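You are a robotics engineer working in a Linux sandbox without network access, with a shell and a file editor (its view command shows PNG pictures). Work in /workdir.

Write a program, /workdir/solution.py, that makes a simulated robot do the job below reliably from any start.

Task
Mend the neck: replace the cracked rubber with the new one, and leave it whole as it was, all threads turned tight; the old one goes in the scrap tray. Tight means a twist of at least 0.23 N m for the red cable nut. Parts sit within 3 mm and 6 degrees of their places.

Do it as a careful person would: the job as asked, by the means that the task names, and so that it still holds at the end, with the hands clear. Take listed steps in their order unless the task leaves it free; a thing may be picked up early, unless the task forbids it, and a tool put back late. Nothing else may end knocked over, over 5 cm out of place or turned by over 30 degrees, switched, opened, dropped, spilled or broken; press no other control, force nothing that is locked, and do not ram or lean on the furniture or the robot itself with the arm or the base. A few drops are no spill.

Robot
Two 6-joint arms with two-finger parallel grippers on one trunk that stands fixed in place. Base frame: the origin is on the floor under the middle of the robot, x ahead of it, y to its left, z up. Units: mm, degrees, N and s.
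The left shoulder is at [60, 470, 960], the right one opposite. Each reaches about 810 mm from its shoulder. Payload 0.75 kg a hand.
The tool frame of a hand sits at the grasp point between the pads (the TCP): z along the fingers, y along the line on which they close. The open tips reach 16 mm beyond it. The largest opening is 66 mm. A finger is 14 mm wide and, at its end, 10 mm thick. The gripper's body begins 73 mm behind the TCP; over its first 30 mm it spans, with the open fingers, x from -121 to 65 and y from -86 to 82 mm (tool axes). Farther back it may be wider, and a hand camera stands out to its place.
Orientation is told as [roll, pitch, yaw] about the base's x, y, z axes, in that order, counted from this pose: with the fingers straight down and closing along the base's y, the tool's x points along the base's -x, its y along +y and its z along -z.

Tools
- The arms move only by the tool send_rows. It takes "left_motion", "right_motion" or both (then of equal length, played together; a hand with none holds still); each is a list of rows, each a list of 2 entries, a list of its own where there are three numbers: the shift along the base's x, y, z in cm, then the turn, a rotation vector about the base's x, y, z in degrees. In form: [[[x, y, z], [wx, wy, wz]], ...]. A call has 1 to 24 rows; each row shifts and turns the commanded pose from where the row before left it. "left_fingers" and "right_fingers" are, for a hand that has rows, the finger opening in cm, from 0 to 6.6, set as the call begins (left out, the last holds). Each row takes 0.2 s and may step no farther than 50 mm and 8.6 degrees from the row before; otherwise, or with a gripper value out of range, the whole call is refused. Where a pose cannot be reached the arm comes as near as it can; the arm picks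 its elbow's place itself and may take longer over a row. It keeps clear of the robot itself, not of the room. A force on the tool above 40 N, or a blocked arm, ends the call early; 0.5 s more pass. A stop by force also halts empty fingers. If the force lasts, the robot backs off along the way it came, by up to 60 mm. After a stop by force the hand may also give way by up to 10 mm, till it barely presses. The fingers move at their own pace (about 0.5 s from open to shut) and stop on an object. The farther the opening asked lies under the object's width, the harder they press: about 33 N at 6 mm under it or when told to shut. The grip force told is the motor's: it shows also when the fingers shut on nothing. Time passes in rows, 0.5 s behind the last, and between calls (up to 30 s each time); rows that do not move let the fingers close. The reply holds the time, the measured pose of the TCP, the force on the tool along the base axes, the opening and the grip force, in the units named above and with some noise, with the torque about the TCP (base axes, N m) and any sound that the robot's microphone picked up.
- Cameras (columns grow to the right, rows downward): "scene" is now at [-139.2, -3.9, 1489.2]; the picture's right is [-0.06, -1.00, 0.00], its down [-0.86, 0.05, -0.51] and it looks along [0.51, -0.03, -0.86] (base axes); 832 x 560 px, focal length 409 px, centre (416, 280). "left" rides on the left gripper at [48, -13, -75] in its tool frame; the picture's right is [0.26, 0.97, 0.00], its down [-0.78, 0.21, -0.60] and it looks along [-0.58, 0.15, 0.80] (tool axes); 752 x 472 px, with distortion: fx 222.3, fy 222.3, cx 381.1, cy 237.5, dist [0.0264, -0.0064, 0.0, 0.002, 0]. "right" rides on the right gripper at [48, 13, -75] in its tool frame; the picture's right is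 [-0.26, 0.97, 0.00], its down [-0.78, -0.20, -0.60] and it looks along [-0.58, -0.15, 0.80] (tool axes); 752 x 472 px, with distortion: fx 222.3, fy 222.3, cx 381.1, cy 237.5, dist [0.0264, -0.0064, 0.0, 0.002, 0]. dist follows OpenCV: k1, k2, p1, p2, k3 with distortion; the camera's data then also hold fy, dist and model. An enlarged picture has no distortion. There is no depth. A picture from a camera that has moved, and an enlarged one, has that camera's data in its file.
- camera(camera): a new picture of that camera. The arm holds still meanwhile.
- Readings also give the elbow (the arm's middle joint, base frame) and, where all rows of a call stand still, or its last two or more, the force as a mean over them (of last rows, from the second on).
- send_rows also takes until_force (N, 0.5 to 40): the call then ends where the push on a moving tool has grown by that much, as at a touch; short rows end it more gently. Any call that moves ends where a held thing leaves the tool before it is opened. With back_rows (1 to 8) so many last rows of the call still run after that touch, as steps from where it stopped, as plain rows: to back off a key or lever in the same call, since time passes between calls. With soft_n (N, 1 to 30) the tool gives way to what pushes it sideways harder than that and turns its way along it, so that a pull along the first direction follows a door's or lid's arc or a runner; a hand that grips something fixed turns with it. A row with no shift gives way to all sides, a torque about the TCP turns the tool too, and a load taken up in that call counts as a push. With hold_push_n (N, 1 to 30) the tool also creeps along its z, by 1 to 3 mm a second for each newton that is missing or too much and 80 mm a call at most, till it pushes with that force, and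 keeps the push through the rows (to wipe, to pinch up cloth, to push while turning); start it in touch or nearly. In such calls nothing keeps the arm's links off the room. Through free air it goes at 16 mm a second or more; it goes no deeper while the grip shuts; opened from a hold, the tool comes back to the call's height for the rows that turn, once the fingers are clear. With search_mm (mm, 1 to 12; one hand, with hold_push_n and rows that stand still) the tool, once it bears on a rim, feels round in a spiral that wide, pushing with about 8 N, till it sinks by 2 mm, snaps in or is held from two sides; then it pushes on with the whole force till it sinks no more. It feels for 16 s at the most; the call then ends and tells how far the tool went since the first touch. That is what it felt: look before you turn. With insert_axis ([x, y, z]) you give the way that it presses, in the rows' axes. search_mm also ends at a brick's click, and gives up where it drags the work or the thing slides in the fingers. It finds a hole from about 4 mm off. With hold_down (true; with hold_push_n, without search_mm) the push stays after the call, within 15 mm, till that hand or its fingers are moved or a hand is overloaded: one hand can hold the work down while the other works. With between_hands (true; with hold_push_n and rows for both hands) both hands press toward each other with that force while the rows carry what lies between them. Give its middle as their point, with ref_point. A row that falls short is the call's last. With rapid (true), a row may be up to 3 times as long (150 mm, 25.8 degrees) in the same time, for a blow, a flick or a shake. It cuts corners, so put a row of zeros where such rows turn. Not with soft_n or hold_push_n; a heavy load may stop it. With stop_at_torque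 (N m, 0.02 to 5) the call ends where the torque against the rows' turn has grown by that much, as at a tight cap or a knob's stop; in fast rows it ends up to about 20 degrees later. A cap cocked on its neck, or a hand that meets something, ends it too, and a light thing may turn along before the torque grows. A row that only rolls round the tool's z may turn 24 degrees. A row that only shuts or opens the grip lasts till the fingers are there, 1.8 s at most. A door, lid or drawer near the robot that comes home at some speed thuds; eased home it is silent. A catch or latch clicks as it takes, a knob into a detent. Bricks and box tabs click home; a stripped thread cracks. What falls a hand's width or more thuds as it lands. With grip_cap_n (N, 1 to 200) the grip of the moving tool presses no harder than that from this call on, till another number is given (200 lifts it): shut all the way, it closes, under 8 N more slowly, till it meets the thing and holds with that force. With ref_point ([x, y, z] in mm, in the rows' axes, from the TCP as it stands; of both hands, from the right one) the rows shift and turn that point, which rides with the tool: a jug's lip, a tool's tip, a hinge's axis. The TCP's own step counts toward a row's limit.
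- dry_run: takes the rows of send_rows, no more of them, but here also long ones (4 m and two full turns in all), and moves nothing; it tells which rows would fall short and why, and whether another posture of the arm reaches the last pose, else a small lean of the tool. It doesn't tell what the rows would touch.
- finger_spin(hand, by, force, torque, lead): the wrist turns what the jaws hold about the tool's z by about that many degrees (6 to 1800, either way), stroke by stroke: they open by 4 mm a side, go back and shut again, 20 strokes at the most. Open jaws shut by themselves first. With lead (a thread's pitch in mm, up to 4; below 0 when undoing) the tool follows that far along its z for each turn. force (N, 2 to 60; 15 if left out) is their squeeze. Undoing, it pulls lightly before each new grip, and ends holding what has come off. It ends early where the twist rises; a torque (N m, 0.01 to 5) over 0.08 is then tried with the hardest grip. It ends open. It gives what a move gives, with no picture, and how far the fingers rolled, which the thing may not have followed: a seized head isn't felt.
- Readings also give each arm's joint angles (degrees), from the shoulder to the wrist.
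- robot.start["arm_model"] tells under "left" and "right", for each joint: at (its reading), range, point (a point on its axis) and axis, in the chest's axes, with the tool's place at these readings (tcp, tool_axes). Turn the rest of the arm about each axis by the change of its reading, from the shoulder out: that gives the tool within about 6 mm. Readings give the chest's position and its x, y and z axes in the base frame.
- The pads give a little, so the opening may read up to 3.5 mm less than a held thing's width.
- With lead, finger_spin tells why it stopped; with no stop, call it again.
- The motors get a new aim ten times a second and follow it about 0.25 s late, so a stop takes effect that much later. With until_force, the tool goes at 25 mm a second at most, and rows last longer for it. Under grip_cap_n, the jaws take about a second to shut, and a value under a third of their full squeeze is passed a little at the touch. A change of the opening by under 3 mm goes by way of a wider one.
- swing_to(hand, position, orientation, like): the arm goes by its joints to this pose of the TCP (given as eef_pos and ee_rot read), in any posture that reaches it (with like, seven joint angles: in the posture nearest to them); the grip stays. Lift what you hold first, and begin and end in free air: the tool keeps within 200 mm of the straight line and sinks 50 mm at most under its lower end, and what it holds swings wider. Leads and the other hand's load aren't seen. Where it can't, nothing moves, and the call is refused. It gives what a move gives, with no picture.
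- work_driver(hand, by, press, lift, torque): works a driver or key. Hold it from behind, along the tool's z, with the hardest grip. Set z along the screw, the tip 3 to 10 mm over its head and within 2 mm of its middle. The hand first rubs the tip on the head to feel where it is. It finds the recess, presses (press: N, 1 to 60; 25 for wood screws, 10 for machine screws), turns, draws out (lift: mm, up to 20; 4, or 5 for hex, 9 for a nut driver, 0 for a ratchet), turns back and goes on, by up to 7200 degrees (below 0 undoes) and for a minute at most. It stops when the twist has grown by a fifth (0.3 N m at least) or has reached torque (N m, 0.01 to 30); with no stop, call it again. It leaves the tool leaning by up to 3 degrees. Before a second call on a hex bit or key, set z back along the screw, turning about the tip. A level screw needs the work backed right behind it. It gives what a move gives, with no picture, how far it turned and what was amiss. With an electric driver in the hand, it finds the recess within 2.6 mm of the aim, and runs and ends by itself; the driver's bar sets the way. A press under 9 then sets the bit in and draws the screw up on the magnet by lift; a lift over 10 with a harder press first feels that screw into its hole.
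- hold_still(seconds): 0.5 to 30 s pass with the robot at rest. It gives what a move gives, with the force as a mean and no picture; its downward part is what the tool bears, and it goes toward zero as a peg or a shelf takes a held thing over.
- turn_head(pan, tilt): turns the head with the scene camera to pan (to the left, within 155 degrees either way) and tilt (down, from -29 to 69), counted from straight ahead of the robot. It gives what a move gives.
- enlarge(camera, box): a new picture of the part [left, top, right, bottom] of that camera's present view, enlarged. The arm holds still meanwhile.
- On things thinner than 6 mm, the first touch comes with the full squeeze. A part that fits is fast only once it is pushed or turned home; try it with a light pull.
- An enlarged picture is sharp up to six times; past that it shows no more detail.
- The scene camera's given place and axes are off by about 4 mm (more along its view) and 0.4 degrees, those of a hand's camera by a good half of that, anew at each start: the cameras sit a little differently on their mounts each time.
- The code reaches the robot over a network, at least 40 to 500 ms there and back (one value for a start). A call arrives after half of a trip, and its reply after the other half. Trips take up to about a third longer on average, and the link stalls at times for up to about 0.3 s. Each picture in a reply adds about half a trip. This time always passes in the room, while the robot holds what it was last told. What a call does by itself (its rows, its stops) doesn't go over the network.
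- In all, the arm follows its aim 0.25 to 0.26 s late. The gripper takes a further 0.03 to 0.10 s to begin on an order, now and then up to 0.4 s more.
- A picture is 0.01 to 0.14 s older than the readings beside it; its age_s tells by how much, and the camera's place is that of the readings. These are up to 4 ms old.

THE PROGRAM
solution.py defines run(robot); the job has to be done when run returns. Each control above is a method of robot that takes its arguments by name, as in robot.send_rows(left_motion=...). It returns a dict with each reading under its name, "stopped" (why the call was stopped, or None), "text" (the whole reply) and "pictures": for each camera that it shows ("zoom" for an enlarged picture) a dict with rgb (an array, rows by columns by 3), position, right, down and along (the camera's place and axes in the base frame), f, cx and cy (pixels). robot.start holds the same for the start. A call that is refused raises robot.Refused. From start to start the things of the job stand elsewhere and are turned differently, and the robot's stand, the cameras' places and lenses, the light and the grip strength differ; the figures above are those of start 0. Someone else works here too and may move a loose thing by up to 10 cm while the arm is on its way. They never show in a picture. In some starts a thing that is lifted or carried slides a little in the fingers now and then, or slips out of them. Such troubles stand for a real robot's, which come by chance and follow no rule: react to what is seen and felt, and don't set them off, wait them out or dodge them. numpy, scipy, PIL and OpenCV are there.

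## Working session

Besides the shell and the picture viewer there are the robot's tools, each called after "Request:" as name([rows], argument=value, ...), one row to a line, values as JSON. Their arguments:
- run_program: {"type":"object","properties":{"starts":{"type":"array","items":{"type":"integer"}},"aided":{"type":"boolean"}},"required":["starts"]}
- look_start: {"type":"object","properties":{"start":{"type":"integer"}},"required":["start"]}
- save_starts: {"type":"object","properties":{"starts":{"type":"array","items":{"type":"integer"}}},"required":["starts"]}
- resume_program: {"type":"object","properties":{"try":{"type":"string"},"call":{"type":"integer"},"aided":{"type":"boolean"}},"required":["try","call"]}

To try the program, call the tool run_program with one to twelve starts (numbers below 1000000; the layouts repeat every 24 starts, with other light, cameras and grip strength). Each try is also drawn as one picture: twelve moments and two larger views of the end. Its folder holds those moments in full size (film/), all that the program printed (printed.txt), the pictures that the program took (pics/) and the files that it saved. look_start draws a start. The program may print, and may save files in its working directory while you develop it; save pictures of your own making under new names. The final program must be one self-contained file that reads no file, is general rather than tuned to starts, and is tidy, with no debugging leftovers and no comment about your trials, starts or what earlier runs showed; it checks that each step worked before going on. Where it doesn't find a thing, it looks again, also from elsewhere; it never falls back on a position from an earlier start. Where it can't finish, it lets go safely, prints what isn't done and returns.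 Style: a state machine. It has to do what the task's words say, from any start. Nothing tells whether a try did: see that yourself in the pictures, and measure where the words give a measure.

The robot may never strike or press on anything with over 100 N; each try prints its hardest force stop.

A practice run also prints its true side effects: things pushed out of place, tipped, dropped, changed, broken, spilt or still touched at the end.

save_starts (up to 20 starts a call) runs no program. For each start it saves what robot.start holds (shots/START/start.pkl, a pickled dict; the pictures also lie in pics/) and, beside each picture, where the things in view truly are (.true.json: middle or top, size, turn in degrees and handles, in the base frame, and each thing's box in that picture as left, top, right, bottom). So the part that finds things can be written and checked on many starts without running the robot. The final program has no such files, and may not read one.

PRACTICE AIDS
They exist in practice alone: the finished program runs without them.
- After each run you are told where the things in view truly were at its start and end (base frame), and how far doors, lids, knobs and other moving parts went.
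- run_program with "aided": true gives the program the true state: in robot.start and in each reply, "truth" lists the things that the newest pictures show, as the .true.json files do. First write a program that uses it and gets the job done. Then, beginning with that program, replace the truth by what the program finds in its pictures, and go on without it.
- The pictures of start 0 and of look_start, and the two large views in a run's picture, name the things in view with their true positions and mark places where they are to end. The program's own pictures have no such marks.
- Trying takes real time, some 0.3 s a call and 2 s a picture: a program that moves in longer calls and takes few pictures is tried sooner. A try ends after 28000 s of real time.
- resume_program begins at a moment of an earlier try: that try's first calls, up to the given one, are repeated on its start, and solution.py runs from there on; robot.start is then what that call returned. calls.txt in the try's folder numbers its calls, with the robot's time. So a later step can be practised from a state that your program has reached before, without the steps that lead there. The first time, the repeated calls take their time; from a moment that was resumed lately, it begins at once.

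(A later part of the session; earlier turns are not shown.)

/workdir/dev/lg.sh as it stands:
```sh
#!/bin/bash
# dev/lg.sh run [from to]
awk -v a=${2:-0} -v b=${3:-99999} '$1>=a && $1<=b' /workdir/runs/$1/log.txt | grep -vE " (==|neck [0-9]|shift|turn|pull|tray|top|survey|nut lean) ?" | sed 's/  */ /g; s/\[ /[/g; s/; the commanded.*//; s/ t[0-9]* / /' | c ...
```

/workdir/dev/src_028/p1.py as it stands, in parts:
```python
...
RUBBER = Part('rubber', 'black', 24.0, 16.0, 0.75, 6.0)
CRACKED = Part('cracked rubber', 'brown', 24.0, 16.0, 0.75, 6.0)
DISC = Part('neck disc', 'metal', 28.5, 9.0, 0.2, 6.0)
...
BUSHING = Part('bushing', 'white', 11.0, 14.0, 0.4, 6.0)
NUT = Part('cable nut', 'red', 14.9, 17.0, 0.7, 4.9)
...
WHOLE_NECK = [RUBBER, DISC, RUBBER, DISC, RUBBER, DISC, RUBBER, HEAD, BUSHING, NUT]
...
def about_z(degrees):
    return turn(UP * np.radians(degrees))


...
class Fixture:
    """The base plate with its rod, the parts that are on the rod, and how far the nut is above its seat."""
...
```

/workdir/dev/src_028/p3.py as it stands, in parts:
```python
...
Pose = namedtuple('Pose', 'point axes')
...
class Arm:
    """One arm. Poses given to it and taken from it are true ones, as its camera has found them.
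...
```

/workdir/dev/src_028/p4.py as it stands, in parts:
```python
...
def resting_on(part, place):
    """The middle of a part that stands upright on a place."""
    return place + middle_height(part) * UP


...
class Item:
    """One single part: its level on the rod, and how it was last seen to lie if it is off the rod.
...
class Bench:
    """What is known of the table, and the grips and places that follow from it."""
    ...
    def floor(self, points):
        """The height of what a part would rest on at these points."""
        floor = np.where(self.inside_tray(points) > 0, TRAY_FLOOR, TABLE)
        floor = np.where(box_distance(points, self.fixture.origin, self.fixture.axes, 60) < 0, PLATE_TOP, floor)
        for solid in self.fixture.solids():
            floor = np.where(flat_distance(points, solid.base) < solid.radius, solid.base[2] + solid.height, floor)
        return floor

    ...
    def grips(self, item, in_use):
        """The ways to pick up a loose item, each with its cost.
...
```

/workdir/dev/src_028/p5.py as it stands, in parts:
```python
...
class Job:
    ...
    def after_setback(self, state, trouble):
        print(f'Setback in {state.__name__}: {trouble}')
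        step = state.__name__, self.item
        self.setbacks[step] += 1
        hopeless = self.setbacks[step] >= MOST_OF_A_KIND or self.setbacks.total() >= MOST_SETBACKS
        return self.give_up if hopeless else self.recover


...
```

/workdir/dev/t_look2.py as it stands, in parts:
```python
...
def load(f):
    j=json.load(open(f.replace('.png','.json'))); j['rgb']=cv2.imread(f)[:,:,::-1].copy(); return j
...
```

Request:
run_program(starts=[212,213,214,215,216,217,218,219,220,221], aided=true)

```text
start 212: the program ran to its end; ended at 846 s after 431 calls; force stops 0; side effects: none; picture: runs/028_start212/film.png
truly, at the start (base frame, mm): rubber middle [435.0, -77.0, 780.0], turned -90.0 degrees; neck disc middle [435.0, -77.0, 792.0], turned -90.0 degrees; rubber middle [435.0, -77.0, 805.0], turned -90.0 degrees; neck disc middle [435.0, -77.0, 817.0], turned -90.0 degrees; rubber middle [464.0, 112.0, 748.0], turned 131.0 degrees; neck disc middle [435.0, -77.0, 842.0], turned -90.0 degrees; rubber middle [435.0, -77.0, 855.0], turned -90.0 degrees; blue head plate middle [435.0, -77.0, 869.0], turned -90.0 degrees; cable bushing middle [435.0, -77.0, 882.0], turned -90.0 degrees; red cable nut middle [435.0, -77.0, 897.0], turned -90.0 degrees; cracked rubber middle [435.0, -77.0, 830.0], turned -90.0 degrees; neck scrap top [475.0, -222.0, 744.0], turned -90.0 degrees; brown mailer right inner wall middle [329.0, 240.0, 741.0], turned to -0.0 degrees (shut 90.0, open 0.0); brown mailer right wall top middle [329.0, 267.0, 741.0], turned to -0.0 degrees (shut 90.0, open 0.0); load cell middle [469.0, 223.0, 758.0], turned -90.0 degrees; brown mailer right outer wall middle [329.0, 295.0, 741.0], turned to -0.0 degrees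 (shut 90.0, open 0.0)
truly, at the end (base frame, mm): rubber middle [435.0, -77.0, 780.0], turned -90.0 degrees; neck disc middle [435.0, -77.0, 792.0], turned -90.0 degrees; rubber middle [435.0, -77.0, 805.0], turned -90.0 degrees; neck disc middle [435.0, -77.0, 817.0], turned -90.0 degrees; rubber middle [435.0, -78.0, 829.0], turned 110.0 degrees; neck disc middle [435.0, -77.0, 842.0], turned 69.0 degrees; rubber middle [435.0, -77.0, 854.0], turned -91.0 degrees; blue head plate middle [435.0, -77.0, 868.0], turned -75.0 degrees; cable bushing middle [435.0, -77.0, 881.0], turned -47.0 degrees; red cable nut middle [435.0, -77.0, 897.0], turned -96.0 degrees; cracked rubber middle [474.0, -221.0, 752.0], turned -105.0 degrees; neck scrap top [475.0, -222.0, 744.0], turned -90.0 degrees; brown mailer front wall middle [261.0, 393.0, 741.0], turned to 0.0 degrees (shut 90.0, open 0.0); brown mailer middle [329.0, 393.0, 741.0], turned -90.0 degrees; brown mailer left front ear middle [262.0, 481.0, 741.0], turned to -0.0 degrees (shut 90.0, open 0.0); brown mailer right front ear middle [262.0, 304.0, 741.0], turned to -0.0 degrees (shut 90.0, open 0.0)
truly, parts that move: brown mailer right inner wall turns from 90 (shut) to 0 (open) degrees: -0 at the start, -0 to -0 on the way, -0 at the end; brown mailer right wall top turns from 90 (shut) to 0 (open) degrees: -0 at the start, -0 to -0 on the way, -0 at the end; brown mailer right outer wall turns from 90 (shut) to 0 (open) degrees: -0 at the start, -0 to -0 on the way, -0 at the end; brown mailer front wall turns from 90 (shut) to 0 (open) degrees: 0 at the start, 0 to 0 on the way, 0 at the end; brown mailer left front ear turns from 90 (shut) to 0 (open) degrees: -0 at the start, -0 to -0 on the way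, -0 at the end; brown mailer right front ear turns from 90 (shut) to 0 (open) degrees: -0 at the start, -0 to -0 on the way, -0 at the end; brown mailer right lid wing turns from 90 (shut) to 0 (open) degrees: 0 at the start, 0 to 0 on the way, 0 at the end; brown mailer right back ear turns from 90 (shut) to 0 (open) degrees: 0 at the start, 0 to 0 on the way, 0 at the end
431 t846 scrap 1.0
431 t846 The neck is mended and the cracked rubber lies in the scrap tray.

start 213: the program ran to its end; ended at 1124 s after 416 calls; force stops 0; side effects: none; picture: runs/028_start213/film.png
truly, at the start (base frame, mm): rubber middle [435.0, 123.0, 780.0], turned -90.0 degrees; neck disc middle [435.0, 123.0, 792.0], turned -90.0 degrees; rubber middle [435.0, 123.0, 805.0], turned -90.0 degrees; neck disc middle [435.0, 123.0, 817.0], turned -90.0 degrees; rubber middle [449.0, 251.0, 748.0], turned 51.0 degrees; neck disc middle [435.0, 123.0, 842.0], turned -90.0 degrees; rubber middle [435.0, 123.0, 855.0], turned -90.0 degrees; blue head plate middle [435.0, 123.0, 869.0], turned -90.0 degrees; cable bushing middle [435.0, 123.0, 882.0], turned -90.0 degrees; red cable nut middle [435.0, 123.0, 897.0], turned -90.0 degrees; cracked rubber middle [435.0, 123.0, 830.0], turned -90.0 degrees; neck scrap top [475.0, -22.0, 744.0], turned -90.0 degrees; load cell middle [469.0, 423.0, 758.0], turned -90.0 degrees; brown mailer right back ear middle [396.0, 504.0, 741.0], turned to 0.0 degrees (shut 90.0, open 0.0); brown mailer right inner wall middle [329.0, 440.0, 741.0], turned to -0.0 degrees (shut 90.0, open 0.0); brown mailer right lid wing middle [464.0, 514.0, 741.0], turned to 0.0 degrees (shut 90.0, open 0.0)
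truly, at the end (base frame, mm): rubber middle [435.0, 123.0, 780.0], turned -90.0 degrees; neck disc middle [435.0, 123.0, 792.0], turned -90.0 degrees; rubber middle [435.0, 123.0, 805.0], turned -90.0 degrees; neck disc middle [435.0, 123.0, 817.0], turned -90.0 degrees; rubber middle [449.0, 251.0, 748.0], turned 51.0 degrees; neck disc middle [435.0, 123.0, 842.0], turned -90.0 degrees; rubber middle [209.0, 50.0, 764.0], turned -170.0 degrees; blue head plate middle [526.0, 243.0, 746.0], turned -72.0 degrees; cable bushing middle [337.0, 232.0, 747.0], turned -88.0 degrees; red cable nut middle [386.0, 263.0, 748.0], turned 1.0 degrees; cracked rubber middle [435.0, 123.0, 830.0], turned -90.0 degrees; neck scrap top [475.0, -22.0, 744.0], turned -90.0 degrees; brown mailer right inner wall middle [329.0, 440.0, 741.0], turned to -0.0 degrees (shut 90.0, open 0.0); brown mailer right wall top middle [329.0, 467.0, 741.0], turned to -0.0 degrees (shut 90.0, open 0.0); brown mailer right front ear middle [262.0, 504.0, 741.0], turned to -0.0 degrees (shut 90.0, open 0.0); brown mailer right outer wall middle [329.0, 495.0, 741.0], turned to -0.0 degrees (shut 90.0, open 0.0)
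truly, parts that move: brown mailer right back ear turns from 90 (shut) to 0 (open) degrees: 0 at the start, 0 to 0 on the way, 0 at the end; brown mailer right inner wall turns from 90 (shut) to 0 (open) degrees: -0 at the start, -0 to -0 on the way, -0 at the end; brown mailer right lid wing turns from 90 (shut) to 0 (open) degrees: 0 at the start, 0 to 0 on the way, 0 at the end; brown mailer right wall top turns from 90 (shut) to 0 (open) degrees: -0 at the start, -0 to -0 on the way, -0 at the end; brown mailer right front ear turns from 90 (shut) to 0 (open) degrees: -0 at the start, -0 to -0 on the way, -0 at the end; brown mailer right outer wall turns from 90 (shut) to 0 (open) degrees: -0 at the start, -0 to -0 on the way, -0 at the end
411 t1095 == give_up
416 t1124 Not done: the cracked rubber is not in the scrap tray; the neck is not whole with the new rubber; the nut is not tight

start 214: the program ran to its end; ended at 1119 s after 485 calls; force stops 0; side effects: none; picture: runs/028_start214/film.png
truly, at the start (base frame, mm): rubber middle [435.0, 23.0, 780.0], turned -90.0 degrees; neck disc middle [435.0, 23.0, 792.0], turned -90.0 degrees; rubber middle [435.0, 23.0, 805.0], turned -90.0 degrees; neck disc middle [435.0, 23.0, 817.0], turned -90.0 degrees; rubber middle [483.0, 171.0, 748.0], turned -21.0 degrees; neck disc middle [435.0, 23.0, 842.0], turned -90.0 degrees; rubber middle [435.0, 23.0, 855.0], turned -90.0 degrees; blue head plate middle [435.0, 23.0, 869.0], turned -90.0 degrees; cable bushing middle [435.0, 23.0, 882.0], turned -90.0 degrees; red cable nut middle [435.0, 23.0, 897.0], turned -90.0 degrees; cracked rubber middle [435.0, 23.0, 830.0], turned -90.0 degrees; neck scrap top [475.0, -122.0, 744.0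], turned -90.0 degrees; scrap tray middle [475.0, -122.0, 752.0], turned -90.0 degrees; brown mailer right inner wall middle [329.0, 340.0, 741.0], turned to -0.0 degrees (shut 90.0, open 0.0); brown mailer right wall top middle [329.0, 367.0, 741.0], turned to -0.0 degrees (shut 90.0, open 0.0); load cell middle [469.0, 323.0, 758.0], turned -90.0 degrees
truly, at the end (base frame, mm): rubber middle [435.0, 23.0, 780.0], turned -90.0 degrees; neck disc middle [435.0, 23.0, 792.0], turned -90.0 degrees; rubber middle [435.0, 23.0, 805.0], turned -90.0 degrees; neck disc middle [435.0, 23.0, 817.0], turned -90.0 degrees; rubber middle [435.0, 23.0, 830.0], turned -38.0 degrees; neck disc middle [435.0, 23.0, 842.0], turned -91.0 degrees; rubber middle [435.0, 23.0, 855.0], turned -88.0 degrees; blue head plate middle [435.0, 23.0, 869.0], turned -90.0 degrees; cable bushing middle [404.0, 68.0, 759.0], turned -89.0 degrees; red cable nut middle [413.0, 174.0, 748.0], turned -164.0 degrees; cracked rubber middle [474.0, -121.0, 752.0], turned -102.0 degrees; neck scrap top [475.0, -122.0, 744.0], turned -90.0 degrees; brown mailer right front ear middle [262.0, 404.0, 741.0], turned to -0.0 degrees (shut 90.0, open 0.0); brown mailer right outer wall middle [329.0, 395.0, 741.0], turned to -0.0 degrees (shut 90.0, open 0.0); brown mailer right wall top middle [329.0, 367.0, 741.0], turned to -0.0 degrees (shut 90.0, open 0.0); brown mailer front wall middle [261.0, 493.0, 741.0], turned to 0.0 degrees (shut 90.0, open 0.0)
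truly, parts that move: brown mailer right inner wall turns from 90 (shut) to 0 (open) degrees: -0 at the start, -0 to -0 on the way, -0 at the end; brown mailer right wall top turns from 90 (shut) to 0 (open) degrees: -0 at the start, -0 to -0 on the way, -0 at the end; brown mailer right front ear turns from 90 (shut) to 0 (open) degrees: -0 at the start, -0 to -0 on the way, -0 at the end; brown mailer right outer wall turns from 90 (shut) to 0 (open) degrees: -0 at the start, -0 to -0 on the way, -0 at the end; brown mailer front wall turns from 90 (shut) to 0 (open) degrees: 0 at the start, 0 to 0 on the way, 0 at the end; brown mailer right back ear turns from 90 (shut) to 0 (open) degrees: 0 at the start, 0 to 0 on the way, 0 at the end; brown mailer right lid wing turns from 90 (shut) to 0 (open) degrees: 0 at the start, 0 to 0 on the way, 0 at the end; brown mailer lid turns from 90 (shut) to 0 (open) degrees: -0 at the start, -0 to -0 on the way, -0 at the end
482 t1106 == give_up
485 t1119 Not done: the neck is not whole with the new rubber; the nut is not tight

start 215: the program ran to its end; ended at 927 s after 437 calls; force stops 0; side effects: none; picture: runs/028_start215/film.png
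truly, at the start (base frame, mm): rubber middle [435.0, 123.0, 780.0], turned -90.0 degrees; neck disc middle [435.0, 123.0, 792.0], turned -90.0 degrees; rubber middle [435.0, 123.0, 805.0], turned -90.0 degrees; neck disc middle [435.0, 123.0, 817.0], turned -90.0 degrees; rubber middle [485.0, 317.0, 748.0], turned 137.0 degrees; neck disc middle [435.0, 123.0, 842.0], turned -90.0 degrees; rubber middle [435.0, 123.0, 855.0], turned -90.0 degrees; blue head plate middle [435.0, 123.0, 869.0], turned -90.0 degrees; cable bushing middle [435.0, 123.0, 882.0], turned -90.0 degrees; red cable nut middle [435.0, 123.0, 897.0], turned -90.0 degrees; cracked rubber middle [435.0, 123.0, 830.0], turned -90.0 degrees; neck scrap top [475.0, -22.0, 744.0], turned -90.0 degrees; scrap tray middle [475.0, -22.0, 752.0], turned -90.0 degrees
truly, at the end (base frame, mm): rubber middle [435.0, 123.0, 780.0], turned -90.0 degrees; neck disc middle [435.0, 123.0, 792.0], turned -90.0 degrees; rubber middle [435.0, 123.0, 804.0], turned -90.0 degrees; neck disc middle [435.0, 123.0, 817.0], turned -90.0 degrees; rubber middle [435.0, 122.0, 829.0], turned 130.0 degrees; neck disc middle [435.0, 123.0, 842.0], turned -89.0 degrees; rubber middle [435.0, 123.0, 854.0], turned -90.0 degrees; blue head plate middle [436.0, 123.0, 868.0], turned -76.0 degrees; cable bushing middle [436.0, 123.0, 881.0], turned -91.0 degrees; red cable nut middle [435.0, 123.0, 897.0], turned -7.0 degrees; cracked rubber middle [474.0, -21.0, 752.0], turned -98.0 degrees; neck scrap top [476.0, -23.0, 744.0], turned -90.0 degrees; brown mailer right inner wall middle [329.0, 440.0, 741.0], turned to -0.0 degrees (shut 90.0, open 0.0); brown mailer right wall top middle [329.0, 467.0, 741.0], turned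 to -0.0 degrees (shut 90.0, open 0.0); brown mailer right front ear middle [262.0, 504.0, 741.0], turned to -0.0 degrees (shut 90.0, open 0.0); brown mailer right outer wall middle [329.0, 495.0, 741.0], turned to -0.0 degrees (shut 90.0, open 0.0)
truly, parts that move: brown mailer right inner wall turns from 90 (shut) to 0 (open) degrees: -0 at the start, -0 to -0 on the way, -0 at the end; brown mailer right wall top turns from 90 (shut) to 0 (open) degrees: -0 at the start, -0 to -0 on the way, -0 at the end; brown mailer right front ear turns from 90 (shut) to 0 (open) degrees: -0 at the start, -0 to -0 on the way, -0 at the end; brown mailer right outer wall turns from 90 (shut) to 0 (open) degrees: -0 at the start, -0 to -0 on the way, -0 at the end; brown mailer right back ear turns from 90 (shut) to 0 (open) degrees: 0 at the start, 0 to 0 on the way, 0 at the end; brown mailer right lid wing turns from 90 (shut) to 0 (open) degrees: 0 at the start, 0 to 0 on the way, 0 at the end
437 t926 scrap 1.0
437 t926 The neck is mended and the cracked rubber lies in the scrap tray.

start 216: the program ran to its end; ended at 930 s after 402 calls; force stops 0; side effects: none; picture: runs/028_start216/film.png
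truly, at the start (base frame, mm): rubber middle [435.0, 123.0, 780.0], turned -90.0 degrees; neck disc middle [435.0, 123.0, 792.0], turned -90.0 degrees; rubber middle [435.0, 123.0, 805.0], turned -90.0 degrees; neck disc middle [435.0, 123.0, 817.0], turned -90.0 degrees; rubber middle [555.0, 186.0, 748.0], turned 151.0 degrees; neck disc middle [435.0, 123.0, 842.0], turned -90.0 degrees; rubber middle [435.0, 123.0, 855.0], turned -90.0 degrees; blue head plate middle [435.0, 123.0, 869.0], turned -90.0 degrees; cable bushing middle [435.0, 123.0, 882.0], turned -90.0 degrees; red cable nut middle [435.0, 123.0, 897.0], turned -90.0 degrees; cracked rubber middle [435.0, 123.0, 830.0], turned -90.0 degrees; neck scrap top [475.0, -22.0, 744.0], turned -90.0 degrees; scrap tray middle [475.0, -22.0, 752.0], turned -90.0 degrees
truly, at the end (base frame, mm): rubber middle [435.0, 123.0, 780.0], turned -90.0 degrees; neck disc middle [435.0, 123.0, 792.0], turned -90.0 degrees; rubber middle [435.0, 123.0, 805.0], turned -90.0 degrees; neck disc middle [435.0, 123.0, 817.0], turned -90.0 degrees; rubber middle [434.0, 123.0, 829.0], turned 127.0 degrees; neck disc middle [435.0, 123.0, 842.0], turned -90.0 degrees; rubber middle [435.0, 123.0, 854.0], turned -34.0 degrees; blue head plate middle [436.0, 123.0, 868.0], turned -90.0 degrees; cable bushing middle [436.0, 123.0, 881.0], turned -93.0 degrees; red cable nut middle [435.0, 123.0, 897.0], turned -112.0 degrees; cracked rubber middle [474.0, -23.0, 752.0], turned -97.0 degrees; neck scrap top [475.0, -22.0, 744.0], turned -90.0 degrees; brown mailer right inner wall middle [329.0, 440.0, 741.0], turned to -0.0 degrees (shut 90.0, open 0.0); brown mailer right wall top middle [329.0, 467.0, 741.0], turned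 to -0.0 degrees (shut 90.0, open 0.0); brown mailer right front ear middle [262.0, 505.0, 741.0], turned to -0.0 degrees (shut 90.0, open 0.0); brown mailer right outer wall middle [329.0, 495.0, 741.0], turned to -0.0 degrees (shut 90.0, open 0.0)
truly, parts that move: brown mailer right inner wall turns from 90 (shut) to 0 (open) degrees: -0 at the start, -0 to -0 on the way, -0 at the end; brown mailer right wall top turns from 90 (shut) to 0 (open) degrees: -0 at the start, -0 to -0 on the way, -0 at the end; brown mailer right front ear turns from 90 (shut) to 0 (open) degrees: -0 at the start, -0 to -0 on the way, -0 at the end; brown mailer right outer wall turns from 90 (shut) to 0 (open) degrees: -0 at the start, -0 to -0 on the way, -0 at the end; brown mailer right lid wing turns from 90 (shut) to 0 (open) degrees: 0 at the start, 0 to 0 on the way, 0 at the end; brown mailer right back ear turns from 90 (shut) to 0 (open) degrees: 0 at the start, 0 to 0 on the way, 0 at the end
402 t930 scrap 1.0
402 t930 The neck is mended and the cracked rubber lies in the scrap tray.

start 217: the program ran to its end; ended at 1394 s after 539 calls; force stops 0; side effects: neck worn on the floor; neck worn was dropped, not set down; picture: runs/028_start217/film.png
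truly, at the start (base frame, mm): rubber middle [435.0, 73.0, 780.0], turned -90.0 degrees; neck disc middle [435.0, 73.0, 792.0], turned -90.0 degrees; rubber middle [435.0, 73.0, 805.0], turned -90.0 degrees; neck disc middle [435.0, 73.0, 817.0], turned -90.0 degrees; rubber middle [307.0, 39.0, 748.0], turned 131.0 degrees; neck disc middle [435.0, 73.0, 842.0], turned -90.0 degrees; rubber middle [435.0, 73.0, 855.0], turned -90.0 degrees; blue head plate middle [435.0, 73.0, 869.0], turned -90.0 degrees; cable bushing middle [435.0, 73.0, 882.0], turned -90.0 degrees; red cable nut middle [435.0, 73.0, 897.0], turned -90.0 degrees; cracked rubber middle [435.0, 73.0, 830.0], turned -90.0 degrees; neck scrap top [475.0, -72.0, 744.0], turned -90.0 degrees; scrap tray middle [475.0, -72.0, 752.0], turned -90.0 degrees; brown mailer right inner wall middle [329.0, 390.0, 741.0], turned to -0.0 degrees (shut 90.0, open 0.0); load cell middle [469.0, 373.0, 758.0], turned -90.0 degrees; brown mailer right wall top middle [329.0, 417.0, 741.0], turned to -0.0 degrees (shut 90.0, open 0.0)
truly, at the end (base frame, mm): rubber middle [435.0, 73.0, 780.0], turned -90.0 degrees; neck disc middle [435.0, 73.0, 792.0], turned -90.0 degrees; rubber middle [435.0, 73.0, 805.0], turned -90.0 degrees; neck disc middle [435.0, 73.0, 817.0], turned -90.0 degrees; rubber middle [307.0, 39.0, 748.0], turned 131.0 degrees; neck disc middle [334.0, -35.0, 744.0], turned 32.0 degrees; rubber middle [315.0, 161.0, 748.0], turned -94.0 degrees; blue head plate middle [388.0, 204.0, 746.0], turned -82.0 degrees; cable bushing middle [457.0, 221.0, 747.0], turned -75.0 degrees; red cable nut middle [506.0, 200.0, 748.0], turned -110.0 degrees; cracked rubber middle [859.0, -1948.0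, 24.0], turned -93.0 degrees; neck scrap top [475.0, -73.0, 744.0], turned -90.0 degrees; brown mailer right front ear middle [262.0, 454.0, 741.0], turned to -0.0 degrees (shut 90.0, open 0.0); brown mailer right inner wall middle [329.0, 390.0, 741.0], turned to -0.0 degrees (shut 90.0, open 0.0); brown mailer right wall top middle [329.0, 417.0, 741.0], turned to -0.0 degrees (shut 90.0, open 0.0); brown mailer right outer wall middle [329.0, 445.0, 741.0], turned to -0.0 degrees (shut 90.0, open 0.0)
truly, parts that move: brown mailer right inner wall turns from 90 (shut) to 0 (open) degrees: -0 at the start, -0 to -0 on the way, -0 at the end; brown mailer right wall top turns from 90 (shut) to 0 (open) degrees: -0 at the start, -0 to -0 on the way, -0 at the end; brown mailer right front ear turns from 90 (shut) to 0 (open) degrees: -0 at the start, -0 to -0 on the way, -0 at the end; brown mailer right outer wall turns from 90 (shut) to 0 (open) degrees: -0 at the start, -0 to -0 on the way, -0 at the end; brown mailer right lid wing turns from 90 (shut) to 0 (open) degrees: 0 at the start, 0 to 0 on the way, 0 at the end; brown mailer right back ear turns from 90 (shut) to 0 (open) degrees: 0 at the start, 0 to 0 on the way, 0 at the end; brown mailer left inner wall turns from 90 (shut) to 0 (open) degrees: -0 at the start, -0 to -0 on the way, -0 at the end; brown mailer left wall top turns from 90 (shut) to 0 (open) degrees: -0 at the start, -0 to -0 on the way, -0 at the end
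535 t1368 == give_up
539 t1394 Not done: the cracked rubber is not in the scrap tray; the neck is not whole with the new rubber; the nut is not tight

start 218: the program ran to its end; ended at 1077 s after 501 calls; force stops 0; side effects: none; picture: runs/028_start218/film.png
truly, at the start (base frame, mm): rubber middle [435.0, 73.0, 780.0], turned -90.0 degrees; neck disc middle [435.0, 73.0, 792.0], turned -90.0 degrees; rubber middle [435.0, 73.0, 805.0], turned -90.0 degrees; neck disc middle [435.0, 73.0, 817.0], turned -90.0 degrees; rubber middle [377.0, 196.0, 748.0], turned -12.0 degrees; neck disc middle [435.0, 73.0, 842.0], turned -90.0 degrees; rubber middle [435.0, 73.0, 855.0], turned -90.0 degrees; blue head plate middle [435.0, 73.0, 869.0], turned -90.0 degrees; cable bushing middle [435.0, 73.0, 882.0], turned -90.0 degrees; red cable nut middle [435.0, 73.0, 897.0], turned -90.0 degrees; cracked rubber middle [435.0, 73.0, 830.0], turned -90.0 degrees; neck scrap top [475.0, -72.0, 744.0], turned -90.0 degrees; load cell middle [469.0, 373.0, 758.0], turned -90.0 degrees; brown mailer right inner wall middle [329.0, 390.0, 741.0], turned to -0.0 degrees (shut 90.0, open 0.0); brown mailer right wall top middle [329.0, 417.0, 741.0], turned to -0.0 degrees (shut 90.0, open 0.0); brown mailer right outer wall middle [329.0, 445.0, 741.0], turned to -0.0 degrees (shut 90.0, open 0.0)
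truly, at the end (base frame, mm): rubber middle [435.0, 73.0, 780.0], turned -90.0 degrees; neck disc middle [435.0, 73.0, 792.0], turned -90.0 degrees; rubber middle [435.0, 73.0, 805.0], turned -90.0 degrees; neck disc middle [435.0, 73.0, 817.0], turned -90.0 degrees; rubber middle [435.0, 73.0, 829.0], turned -28.0 degrees; neck disc middle [436.0, 73.0, 842.0], turned -135.0 degrees; rubber middle [435.0, 73.0, 854.0], turned -59.0 degrees; blue head plate middle [436.0, 73.0, 868.0], turned 89.0 degrees; cable bushing middle [436.0, 73.0, 881.0], turned -74.0 degrees; red cable nut middle [435.0, 73.0, 897.0], turned -95.0 degrees; cracked rubber middle [475.0, -70.0, 752.0], turned 44.0 degrees; neck scrap top [476.0, -71.0, 744.0], turned -90.0 degrees; brown mailer right front ear middle [262.0, 454.0, 741.0], turned to -0.0 degrees (shut 90.0, open 0.0); brown mailer right inner wall middle [329.0, 390.0, 741.0], turned to -0.0 degrees (shut 90.0, open 0.0); brown mailer right wall top middle [329.0, 417.0, 741.0], turned to -0.0 degrees (shut 90.0, open 0.0); brown mailer right outer wall middle [329.0, 445.0, 741.0], turned to -0.0 degrees (shut 90.0, open 0.0)
truly, parts that move: brown mailer right inner wall turns from 90 (shut) to 0 (open) degrees: -0 at the start, -0 to -0 on the way, -0 at the end; brown mailer right wall top turns from 90 (shut) to 0 (open) degrees: -0 at the start, -0 to -0 on the way, -0 at the end; brown mailer right outer wall turns from 90 (shut) to 0 (open) degrees: -0 at the start, -0 to -0 on the way, -0 at the end; brown mailer right front ear turns from 90 (shut) to 0 (open) degrees: -0 at the start, -0 to -0 on the way, -0 at the end; brown mailer right back ear turns from 90 (shut) to 0 (open) degrees: 0 at the start,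 0 to 0 on the way, 0 at the end; brown mailer right lid wing turns from 90 (shut) to 0 (open) degrees: 0 at the start, 0 to 0 on the way, 0 at the end; brown mailer tuck flap turns from 90 (shut) to 0 (open) degrees: -0 at the start, -0 to -0 on the way, -0 at the end
501 t1077 scrap 1.0
501 t1077 The neck is mended and the cracked rubber lies in the scrap tray.

start 219: the program ran to its end; ended at 642 s after 282 calls; force stops 0; side effects: none; picture: runs/028_start219/film.png
truly, at the start (base frame, mm): rubber middle [485.0, 73.0, 780.0], turned -90.0 degrees; neck disc middle [485.0, 73.0, 792.0], turned -90.0 degrees; rubber middle [485.0, 73.0, 805.0], turned -90.0 degrees; neck disc middle [485.0, 73.0, 817.0], turned -90.0 degrees; rubber middle [368.0, 256.0, 748.0], turned 126.0 degrees; neck disc middle [485.0, 73.0, 842.0], turned -90.0 degrees; rubber middle [485.0, 73.0, 855.0], turned -90.0 degrees; blue head plate middle [485.0, 73.0, 869.0], turned -90.0 degrees; cable bushing middle [485.0, 73.0, 882.0], turned -90.0 degrees; red cable nut middle [485.0, 73.0, 897.0], turned -90.0 degrees; cracked rubber middle [485.0, 73.0, 830.0], turned -90.0 degrees; neck scrap top [525.0, -72.0, 744.0], turned -90.0 degrees; brown mailer right inner wall middle [379.0, 390.0, 741.0], turned to -0.0 degrees (shut 90.0, open 0.0); load cell middle [519.0, 373.0, 758.0], turned -90.0 degrees; brown mailer right wall top middle [379.0, 417.0, 741.0], turned to -0.0 degrees (shut 90.0, open 0.0); brown mailer right outer wall middle [379.0, 445.0, 741.0], turned to -0.0 degrees (shut 90.0, open 0.0)
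truly, at the end (base frame, mm): rubber middle [485.0, 73.0, 780.0], turned -90.0 degrees; neck disc middle [485.0, 73.0, 792.0], turned -90.0 degrees; rubber middle [485.0, 73.0, 805.0], turned -90.0 degrees; neck disc middle [485.0, 73.0, 817.0], turned -90.0 degrees; rubber middle [368.0, 256.0, 748.0], turned 126.0 degrees; neck disc middle [485.0, 73.0, 842.0], turned -90.0 degrees; rubber middle [485.0, 73.0, 855.0], turned -90.0 degrees; blue head plate middle [485.0, 73.0, 869.0], turned -90.0 degrees; cable bushing middle [485.0, 73.0, 882.0], turned -90.0 degrees; red cable nut middle [463.0, 126.0, 760.0], turned 65.0 degrees; cracked rubber middle [485.0, 73.0, 830.0], turned -90.0 degrees; neck scrap top [525.0, -72.0, 744.0], turned -90.0 degrees; brown mailer right front ear middle [312.0, 455.0, 741.0], turned to -0.0 degrees (shut 90.0, open 0.0); brown mailer right wall top middle [379.0, 417.0, 741.0], turned to -0.0 degrees (shut 90.0, open 0.0); brown mailer right inner wall middle [379.0, 390.0, 741.0], turned to -0.0 degrees (shut 90.0, open 0.0); brown mailer right outer wall middle [379.0, 445.0, 741.0], turned to -0.0 degrees (shut 90.0, open 0.0)
truly, parts that move: brown mailer right inner wall turns from 90 (shut) to 0 (open) degrees: -0 at the start, -0 to -0 on the way, -0 at the end; brown mailer right wall top turns from 90 (shut) to 0 (open) degrees: -0 at the start, -0 to -0 on the way, -0 at the end; brown mailer right outer wall turns from 90 (shut) to 0 (open) degrees: -0 at the start, -0 to -0 on the way, -0 at the end; brown mailer right front ear turns from 90 (shut) to 0 (open) degrees: -0 at the start, -0 to -0 on the way, -0 at the end
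280 t628 == give_up
282 t642 Not done: the cracked rubber is not in the scrap tray; the neck is not whole with the new rubber; the nut is not tight

start 220: the program ran to its end; ended at 552 s after 275 calls; force stops 0; side effects: neck nut on the floor; picture: runs/028_start220/film.png
truly, at the start (base frame, mm): rubber middle [435.0, 123.0, 780.0], turned -90.0 degrees; neck disc middle [435.0, 123.0, 792.0], turned -90.0 degrees; rubber middle [435.0, 123.0, 805.0], turned -90.0 degrees; neck disc middle [435.0, 123.0, 817.0], turned -90.0 degrees; rubber middle [547.0, 158.0, 748.0], turned 34.0 degrees; neck disc middle [435.0, 123.0, 842.0], turned -90.0 degrees; rubber middle [435.0, 123.0, 855.0], turned -90.0 degrees; blue head plate middle [435.0, 123.0, 869.0], turned -90.0 degrees; cable bushing middle [435.0, 123.0, 882.0], turned -90.0 degrees; red cable nut middle [435.0, 123.0, 897.0], turned -90.0 degrees; cracked rubber middle [435.0, 123.0, 830.0], turned -90.0 degrees; neck scrap top [475.0, -22.0, 744.0], turned -90.0 degrees; scrap tray middle [475.0, -22.0, 752.0], turned -90.0 degrees
truly, at the end (base frame, mm): rubber middle [435.0, 123.0, 780.0], turned -90.0 degrees; neck disc middle [435.0, 123.0, 792.0], turned -90.0 degrees; rubber middle [435.0, 123.0, 805.0], turned -90.0 degrees; neck disc middle [435.0, 123.0, 817.0], turned -90.0 degrees; rubber middle [547.0, 158.0, 748.0], turned 34.0 degrees; neck disc middle [435.0, 123.0, 842.0], turned -90.0 degrees; rubber middle [435.0, 123.0, 855.0], turned -90.0 degrees; blue head plate middle [435.0, 123.0, 869.0], turned -90.0 degrees; cable bushing middle [435.0, 123.0, 882.0], turned -90.0 degrees; red cable nut middle [255.0, 1684.0, 15.0], turned 144.0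 degrees; cracked rubber middle [435.0, 123.0, 830.0], turned -90.0 degrees; neck scrap top [475.0, -22.0, 744.0], turned -90.0 degrees; brown mailer right inner wall middle [329.0, 440.0, 741.0], turned to 0.0 degrees (shut 90.0, open 0.0); brown mailer right wall top middle [329.0, 467.0, 741.0], turned to -0.0 degrees (shut 90.0, open 0.0); brown mailer right front ear middle [262.0, 505.0, 741.0], turned to -0.0 degrees (shut 90.0, open 0.0); brown mailer right outer wall middle [329.0, 495.0, 741.0], turned to -0.0 degrees (shut 90.0, open 0.0)
truly, parts that move: brown mailer right inner wall turns from 90 (shut) to 0 (open) degrees: -0 at the start, -0 to -0 on the way, 0 at the end; brown mailer right wall top turns from 90 (shut) to 0 (open) degrees: -0 at the start, -0 to -0 on the way, -0 at the end; brown mailer right front ear turns from 90 (shut) to 0 (open) degrees: -0 at the start, -0 to -0 on the way, -0 at the end; brown mailer right outer wall turns from 90 (shut) to 0 (open) degrees: -0 at the start, -0 to -0 on the way, -0 at the end
272 t544 == give_up
275 t552 Not done: the cracked rubber is not in the scrap tray; the neck is not whole with the new rubber; the nut is not tight

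start 221: the program ran to its end; ended at 963 s after 441 calls; force stops 4, the hardest at 52 N; side effects: neck bush on the floor; picture: runs/028_start221/film.png
truly, at the start (base frame, mm): rubber middle [485.0, 123.0, 780.0], turned -90.0 degrees; neck disc middle [485.0, 123.0, 792.0], turned -90.0 degrees; rubber middle [485.0, 123.0, 805.0], turned -90.0 degrees; neck disc middle [485.0, 123.0, 817.0], turned -90.0 degrees; rubber middle [418.0, 250.0, 748.0], turned 162.0 degrees; neck disc middle [485.0, 123.0, 842.0], turned -90.0 degrees; rubber middle [485.0, 123.0, 855.0], turned -90.0 degrees; blue head plate middle [485.0, 123.0, 869.0], turned -90.0 degrees; cable bushing middle [485.0, 123.0, 882.0], turned -90.0 degrees; red cable nut middle [485.0, 123.0, 897.0], turned -90.0 degrees; cracked rubber middle [485.0, 123.0, 830.0], turned -90.0 degrees; neck scrap top [525.0, -22.0, 744.0], turned -90.0 degrees; scrap tray middle [525.0, -22.0, 752.0], turned -90.0 degrees
truly, at the end (base frame, mm): rubber middle [485.0, 122.0, 780.0], turned -85.0 degrees; neck disc middle [485.0, 122.0, 792.0], turned -83.0 degrees; rubber middle [485.0, 122.0, 805.0], turned -80.0 degrees; neck disc middle [485.0, 122.0, 817.0], turned -77.0 degrees; rubber middle [485.0, 123.0, 830.0], turned 180.0 degrees; neck disc middle [485.0, 123.0, 842.0], turned -73.0 degrees; rubber middle [485.0, 123.0, 855.0], turned -35.0 degrees; blue head plate middle [486.0, 123.0, 869.0], turned 179.0 degrees; cable bushing middle [-87.0, 312.0, 7.0], turned 19.0 degrees; red cable nut middle [475.0, 275.0, 748.0], turned -172.0 degrees; cracked rubber middle [530.0, -25.0, 752.0], turned -100.0 degrees; neck scrap top [527.0, -24.0, 744.0], turned -90.0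 degrees; brown mailer right front ear middle [312.0, 504.0, 741.0], turned to -0.0 degrees (shut 90.0, open 0.0); brown mailer right inner wall middle [379.0, 440.0, 741.0], turned to -0.0 degrees (shut 90.0, open 0.0); brown mailer right wall top middle [379.0, 467.0, 741.0], turned to -0.0 degrees (shut 90.0, open 0.0); brown mailer right outer wall middle [379.0, 495.0, 741.0], turned to -0.0 degrees (shut 90.0, open 0.0)
truly, parts that move: brown mailer right front ear turns from 90 (shut) to 0 (open) degrees: -0 at the start, -0 to -0 on the way, -0 at the end; brown mailer right inner wall turns from 90 (shut) to 0 (open) degrees: -0 at the start, -0 to -0 on the way, -0 at the end; brown mailer right wall top turns from 90 (shut) to 0 (open) degrees: -0 at the start, -0 to -0 on the way, -0 at the end; brown mailer right outer wall turns from 90 (shut) to 0 (open) degrees: -0 at the start, -0 to -0 on the way, -0 at the end; brown mailer right back ear turns from 90 (shut) to 0 (open) degrees: 0 at the start, 0 to 0 on the way, 0 at the end; brown mailer right lid wing turns from 90 (shut) to 0 (open) degrees: 0 at the start, 0 to 0 on the way, 0 at the end
436 t954 == give_up
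441 t963 Not done: the neck is not whole with the new rubber; the nut is not tight
```

```bash
cd /workdir
for s in 212 213 214 215 216 217 218 219 220 221; do echo "$s: $(grep -E 'GREMLIN|Setback' runs/028_start$s/log.txt | grep -v 'left the tool$' | sed 's/  */ /g; s/\[ /[/g; s/ t[0-9]* / /; s/Setback in //; s/; the comm.*//; s/(the readings.*//; s/stopped in row//; s/the //g' | cut -c1-70 | tr '\n' '|')"; done | cut -c1-900
```

```text
212: 139 GREMLIN neck disc [-15. 26. 941.]|186 GREMLIN rubber [-49. 178. 933.]|
213: 126 GREMLIN rubber [-6. -10. 937.]|165 fetch: rubber is out of reach|210 fetch: fingers did not get rubber|255 fetch: fingers did not get rubber|302 fetch: fingers did not get rubber|356 fetch: rubber is not where it was seen|411 fetch: rubber is not where it was seen|
214: 302 GREMLIN bushing [-33. 50. 942.]|312 fetch: bushing is out of reach|365 fetch: bushing is out of reach|387 fetch: bushing is out of reach|404 fetch: bushing is out of reach|427 fetch: bushing is out of reach|482 fetch: bushing is out of reach|
215: 82 GREMLIN cable nut [0. 5. 939.]|224 GREMLIN rubber [29. 113. 944.]|272 GREMLIN neck disc [1. 1. 926.]|
216: 121 GREMLIN head plate [-18. 140. 946.]|232 GREMLIN rubber [-73. 83. 945.]|
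217: 77 GREMLIN cable nut [32. 52. 937.]|132 GREMLIN head plate [-45. 129. 946.]|172 GREMLIN neck disc [-21. -23. 939.]|209 GREMLIN cracked rubber [3. -9. 941.]|264 fetch: cracked rubber is not where it was seen|329 fetch: cracked rubber is not where it was seen|384 fetch: cracked rubber is not where it was seen|428 fetch: cracked rubber is out of reach|482 fetch: cracked rubber is not where it was seen|535 fetch: cracked rubber is not where it was seen|
218: 102 GREMLIN bushing [-118. 90. 941.]|129 GREMLIN head plate [8. 7. 931.]|187 GREMLIN cracked rubber [21. -89. 941.]|216 fetch: cracked rubber is not where it was seen|288 GREMLIN neck disc [-84. -83. 937.]|330 GREMLIN rubber [51. 94. 943.]|
219: 85 GREMLIN cable nut [-19. 46. 941.]|95 fetch: cable nut is out of reach|123 search: cable nut is nowhere to be seen|132 fetch: cable nut is out of reach|160 search: cable nut is nowhere to be seen|169 fetch: cable nut is out of reach|197 search: cable nut is nowhere to be seen|206 fetch: cable nut is out of reach|234 search: cable nut is nowhere to be seen|243 fetch: cable nut is out of reach|271 search: cable nut is nowhere to be seen|280 fetch: cable nut is out of reach|
220: 97 GREMLIN cable nut [9. 7. 945.]|127 search: cable nut is nowhere to be seen|156 search: cable nut is nowhere to be seen|185 search: cable nut is nowhere to be seen|214 search: cable nut is nowhere to be seen|243 search: cable nut is nowhere to be seen|272 search: cable nut is nowhere to be seen|
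221: 124 GREMLIN rubber [-150. 39. 940.]|211 GREMLIN neck disc [-100. -37. 945.]|273 GREMLIN head plate [10. 27. 943.]|316 GREMLIN bushing [-58. 42. 941.]|328 fetch: bushing is out of reach|398 fetch: bushing does not lie still|415 fetch:  7 (left hand): force on tool passed its limit at 47 N |422 fetch:  7 (left hand): force on tool passed its limit at 52 N |429 fetch:  7 (left hand): force on tool passed its limit at 51 N |436 fetch:  7 (left hand): force on tool passed its limit at 52 N |
```

```bash
cd /workdir && cat > dev/t_cover.py <<'E'
# which places round the stack can be gripped
import glob,json,sys,pickle
for _f in sorted(glob.glob('/workdir/src/p*.py')): exec(compile(open(_f).read(),_f,'exec'))
def note(*a): pass
exec(sys.argv[1] if len(sys.argv)>1 else '')
class R: start=pickle.load(open('/workdir/shots/0/start.pkl','rb'))
arms=[Arm(R,'left'),Arm(R,'right')]
def bench(xy,n):
    b=Bench.__new__(Bench); b.arms=arms; b.fixture=Fixture(xy,0,WHOLE_NECK[:n]); b.items=[]; b.scrap=Item(CRACKED,4)
    b.tray=Pose(np.array([xy[0]+40,xy[1]-145,0.]),np.eye(3)); b.lookalikes=np.zeros((0,3)); b.far_edge=(np.array([-999,999.]),np.array([xy[0]+200.]*2)); return b
for part,n in ((BUSHING,8),(NUT,9),(DISC,5),(RUBBER,6)):
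  for xy in ((435,123),(385,-27),(485,73)):
    b=bench(xy,n); out=[]
    for r in ((48,56,66,80,100) if part.radius<20 else (60,70,85,100,115)):
        row=''
        for a in range(0,360,30):
            it=Item(part,n); p=b.fixture.origin+about_z(a)@[r,0,0]; p[2]=b.floor(p); it.middle=resting_on(part,p)
            c=b.grips(it,arms[0]); row+='.' if not c else 'x' if min(c,key=c.get).lean<-30 else 'o'
        out.append(f'{r}:{row}')
    print(part.name[:7].ljust(7),xy,' '.join(out),flush=True)
E
(python3 dev/t_cover.py > /tmp/c0.txt &  python3 dev/t_cover.py "BACK_LEANS=(-52,-46,-40,-34,-28,-20,-10,0)" > /tmp/c1.txt; wait); cat /tmp/c0.txt; echo; cat /tmp/c1.txt; nproc
```

```text
bushing (435, 123) 48:.ooo..ooo.o. 56:oooo..oooo.. 66:.oooooooooo. 80:o.ooooooooo. 100:ooooooooooo.
bushing (385, -27) 48:.ooo........ 56:oooo....o.oo 66:.oooo.....oo 80:o.ooo...ooo. 100:.ooooo..oooo
bushing (485, 73) 48:..oo..oo.... 56:.oooooooo... 66:.oooooooo... 80:o.ooooooooo. 100:.oooooooooo.
cable n (435, 123) 48:.ooo...oo... 56:.ooo..ooo... 66:.ooooo.oo... 80:o.oooooooo.. 100:ooooooooooo.
cable n (385, -27) 48:..o......... 56:.ooo........ 66:.oo.o.....oo 80:o.ooo...ooo. 100:.ooooo..oooo
cable n (485, 73) 48:..o....o.... 56:..oo..oo.... 66:.oooooooo... 80:..ooooooooo. 100:.oooooooooo.
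neck di (435, 123) 60:.oo.oo.oo.oo 70:..ooo.oooo.. 85:.oooooooooo. 100:ooooooooooo. 115:ooooooooooo.
neck di (385, -27) 60:.oo.oo.oo.oo 70:..ooo...ooo. 85:..oooo.ooooo 100:oooooo.ooooo 115:oooooo..oooo
neck di (485, 73) 60:.oo.oo.oo.o. 70:..oooooooo.. 85:..ooooooooo. 100:..ooooooooo. 115:.ooooooooooo
rubber  (435, 123) 60:.oo.oo.oo.oo 70:.ooo..oooo.. 85:ooooooooooo. 100:ooooooooooo. 115:.oooooooooo.
rubber  (385, -27) 60:.oo.oo..o.oo 70:..oo.....o.o 85:oooooo.ooooo 100:.ooooo..oooo 115:.ooooo..oooo
rubber  (485, 73) 60:.oo.ooooo.o. 70:..ooooooo... 85:..ooooooooo. 100:..ooooooooo. 115:.oooooooooo.

bushing (435, 123) 48:.ooo..ooo.o. 56:oooo..oooo.. 66:.oooooooooo. 80:o.ooooooooo. 100:ooooooooooo.
bushing (385, -27) 48:.ooo......xx 56:oooo....o.oo 66:.oooo.....oo 80:o.ooo...ooo. 100:.ooooo..oooo
bushing (485, 73) 48:..oo..oox... 56:.oooooooox.. 66:.oooooooo... 80:o.ooooooooo. 100:.oooooooooo.
cable n (435, 123) 48:.ooo...oo... 56:.ooo..ooo... 66:.ooooo.oo... 80:o.oooooooo.. 100:ooooooooooo.
cable n (385, -27) 48:..o......... 56:.ooo......xx 66:.oo.o.....oo 80:o.ooo...ooo. 100:.ooooo..oooo
cable n (485, 73) 48:..o....o.... 56:..ooxxooxx.. 66:.oooooooo... 80:..ooooooooo. 100:.oooooooooo.
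neck di (435, 123) 60:.oo.oo.oo.oo 70:..ooo.oooo.. 85:.oooooooooo. 100:ooooooooooo. 115:ooooooooooo.
neck di (385, -27) 60:.oo.oo.oo.oo 70:..ooo...ooo. 85:..oooo.ooooo 100:oooooo.ooooo 115:oooooo..oooo
neck di (485, 73) 60:.oo.oo.oo.o. 70:..oooooooo.. 85:..ooooooooo. 100:..ooooooooo. 115:.ooooooooooo
rubber  (435, 123) 60:.oo.oo.oo.oo 70:.ooo..oooo.. 85:ooooooooooo. 100:ooooooooooo. 115:.oooooooooo.
rubber  (385, -27) 60:.oo.oo..o.oo 70:..oo.....o.o 85:oooooo.ooooo 100:.ooooo..oooo 115:.ooooo..oooo
rubber  (485, 73) 60:.oo.ooooo.o. 70:..ooooooo... 85:..ooooooooo. 100:..ooooooooo. 115:.oooooooooo.
2
```

```bash
cd /workdir && dev/lg.sh 028_start221 316 416 | grep -E "fetch|pick|Setback|lay" | cut -c1-110 | head -30; echo; dev/lg.sh 028_start213 126 256 | grep -E "fetch|pick|Setback|lay" | cut -c1-110 | head -20
```

```text
318 Setback in put_on: the held thing left the tool
328 Setback in fetch: the bushing is out of reach
338 fetch bushing [489.3 160.1 886.3] [40.3 -5.6 39.9] left (0, 30) 102.8
347 fetch bushing [428.8 116.3 766.9] [-56.9 -0.4 3. ] left (40, 45) 230.4
356 fetch bushing [475.4 110.4 885.6] [-8.3 -4.4 56.2] left (22, 90) 38.12
366 fetch bushing [428. 119.3 765.3] [-57. 0.1 0.6] left (46, 60) 256.27
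375 fetch bushing [459.6 101.6 887.3] [-8.8 55.8 7.9] left (-28, 135) 138.14
386 fetch bushing [426.9 106. 764.2] [-56.5 -0.3 7.3] right (46, -45) 237.02
398 Setback in fetch: the bushing does not lie still
400 fetch bushing [457.5 141.7 888.7] [19.4 -52.9 8.4] left (-10, -30) 158.25
410 fetch bushing [430.4 145.4 768.7] [-57. -0.2 0.4] left (46, 60) 267.91
415 Setback in fetch: stopped in row 7 (left hand): the force on the tool passed its limit at 47 N (the readin

128 Setback in lay_down: the held thing left the tool
146 fetch rubber [376.5 -117.6 764.3] [-0.7 -56.5 7.7] right (-28, -135) 106.63
155 fetch rubber [267.6 -232.9 759.7] [-48.5 22. 20.2] right (-28, -75) 179.06
165 Setback in fetch: the rubber is out of reach
185 fetch rubber [375.8 -117.7 764.8] [-0.1 -56.5 7.7] right (-28, -135) 105.69
193 fetch rubber [361.1 -121.7 763.8] [-0.2 57. 1.3] right (-28, 45) 113.32
210 pick rubber [4.3 0. 9.2] 58.9 0.1
210 Setback in fetch: the fingers did not get the rubber
230 fetch rubber [376. -117.7 764.6] [-0.1 -56.5 7.7] right (-28, -135) 105.75
238 fetch rubber [359. -121.2 766. ] [0.2 57. 0.9] right (-28, 45) 114.38
255 pick rubber [3.3 0. 11.2] 59.14 0.1
255 Setback in fetch: the fingers did not get the rubber
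```

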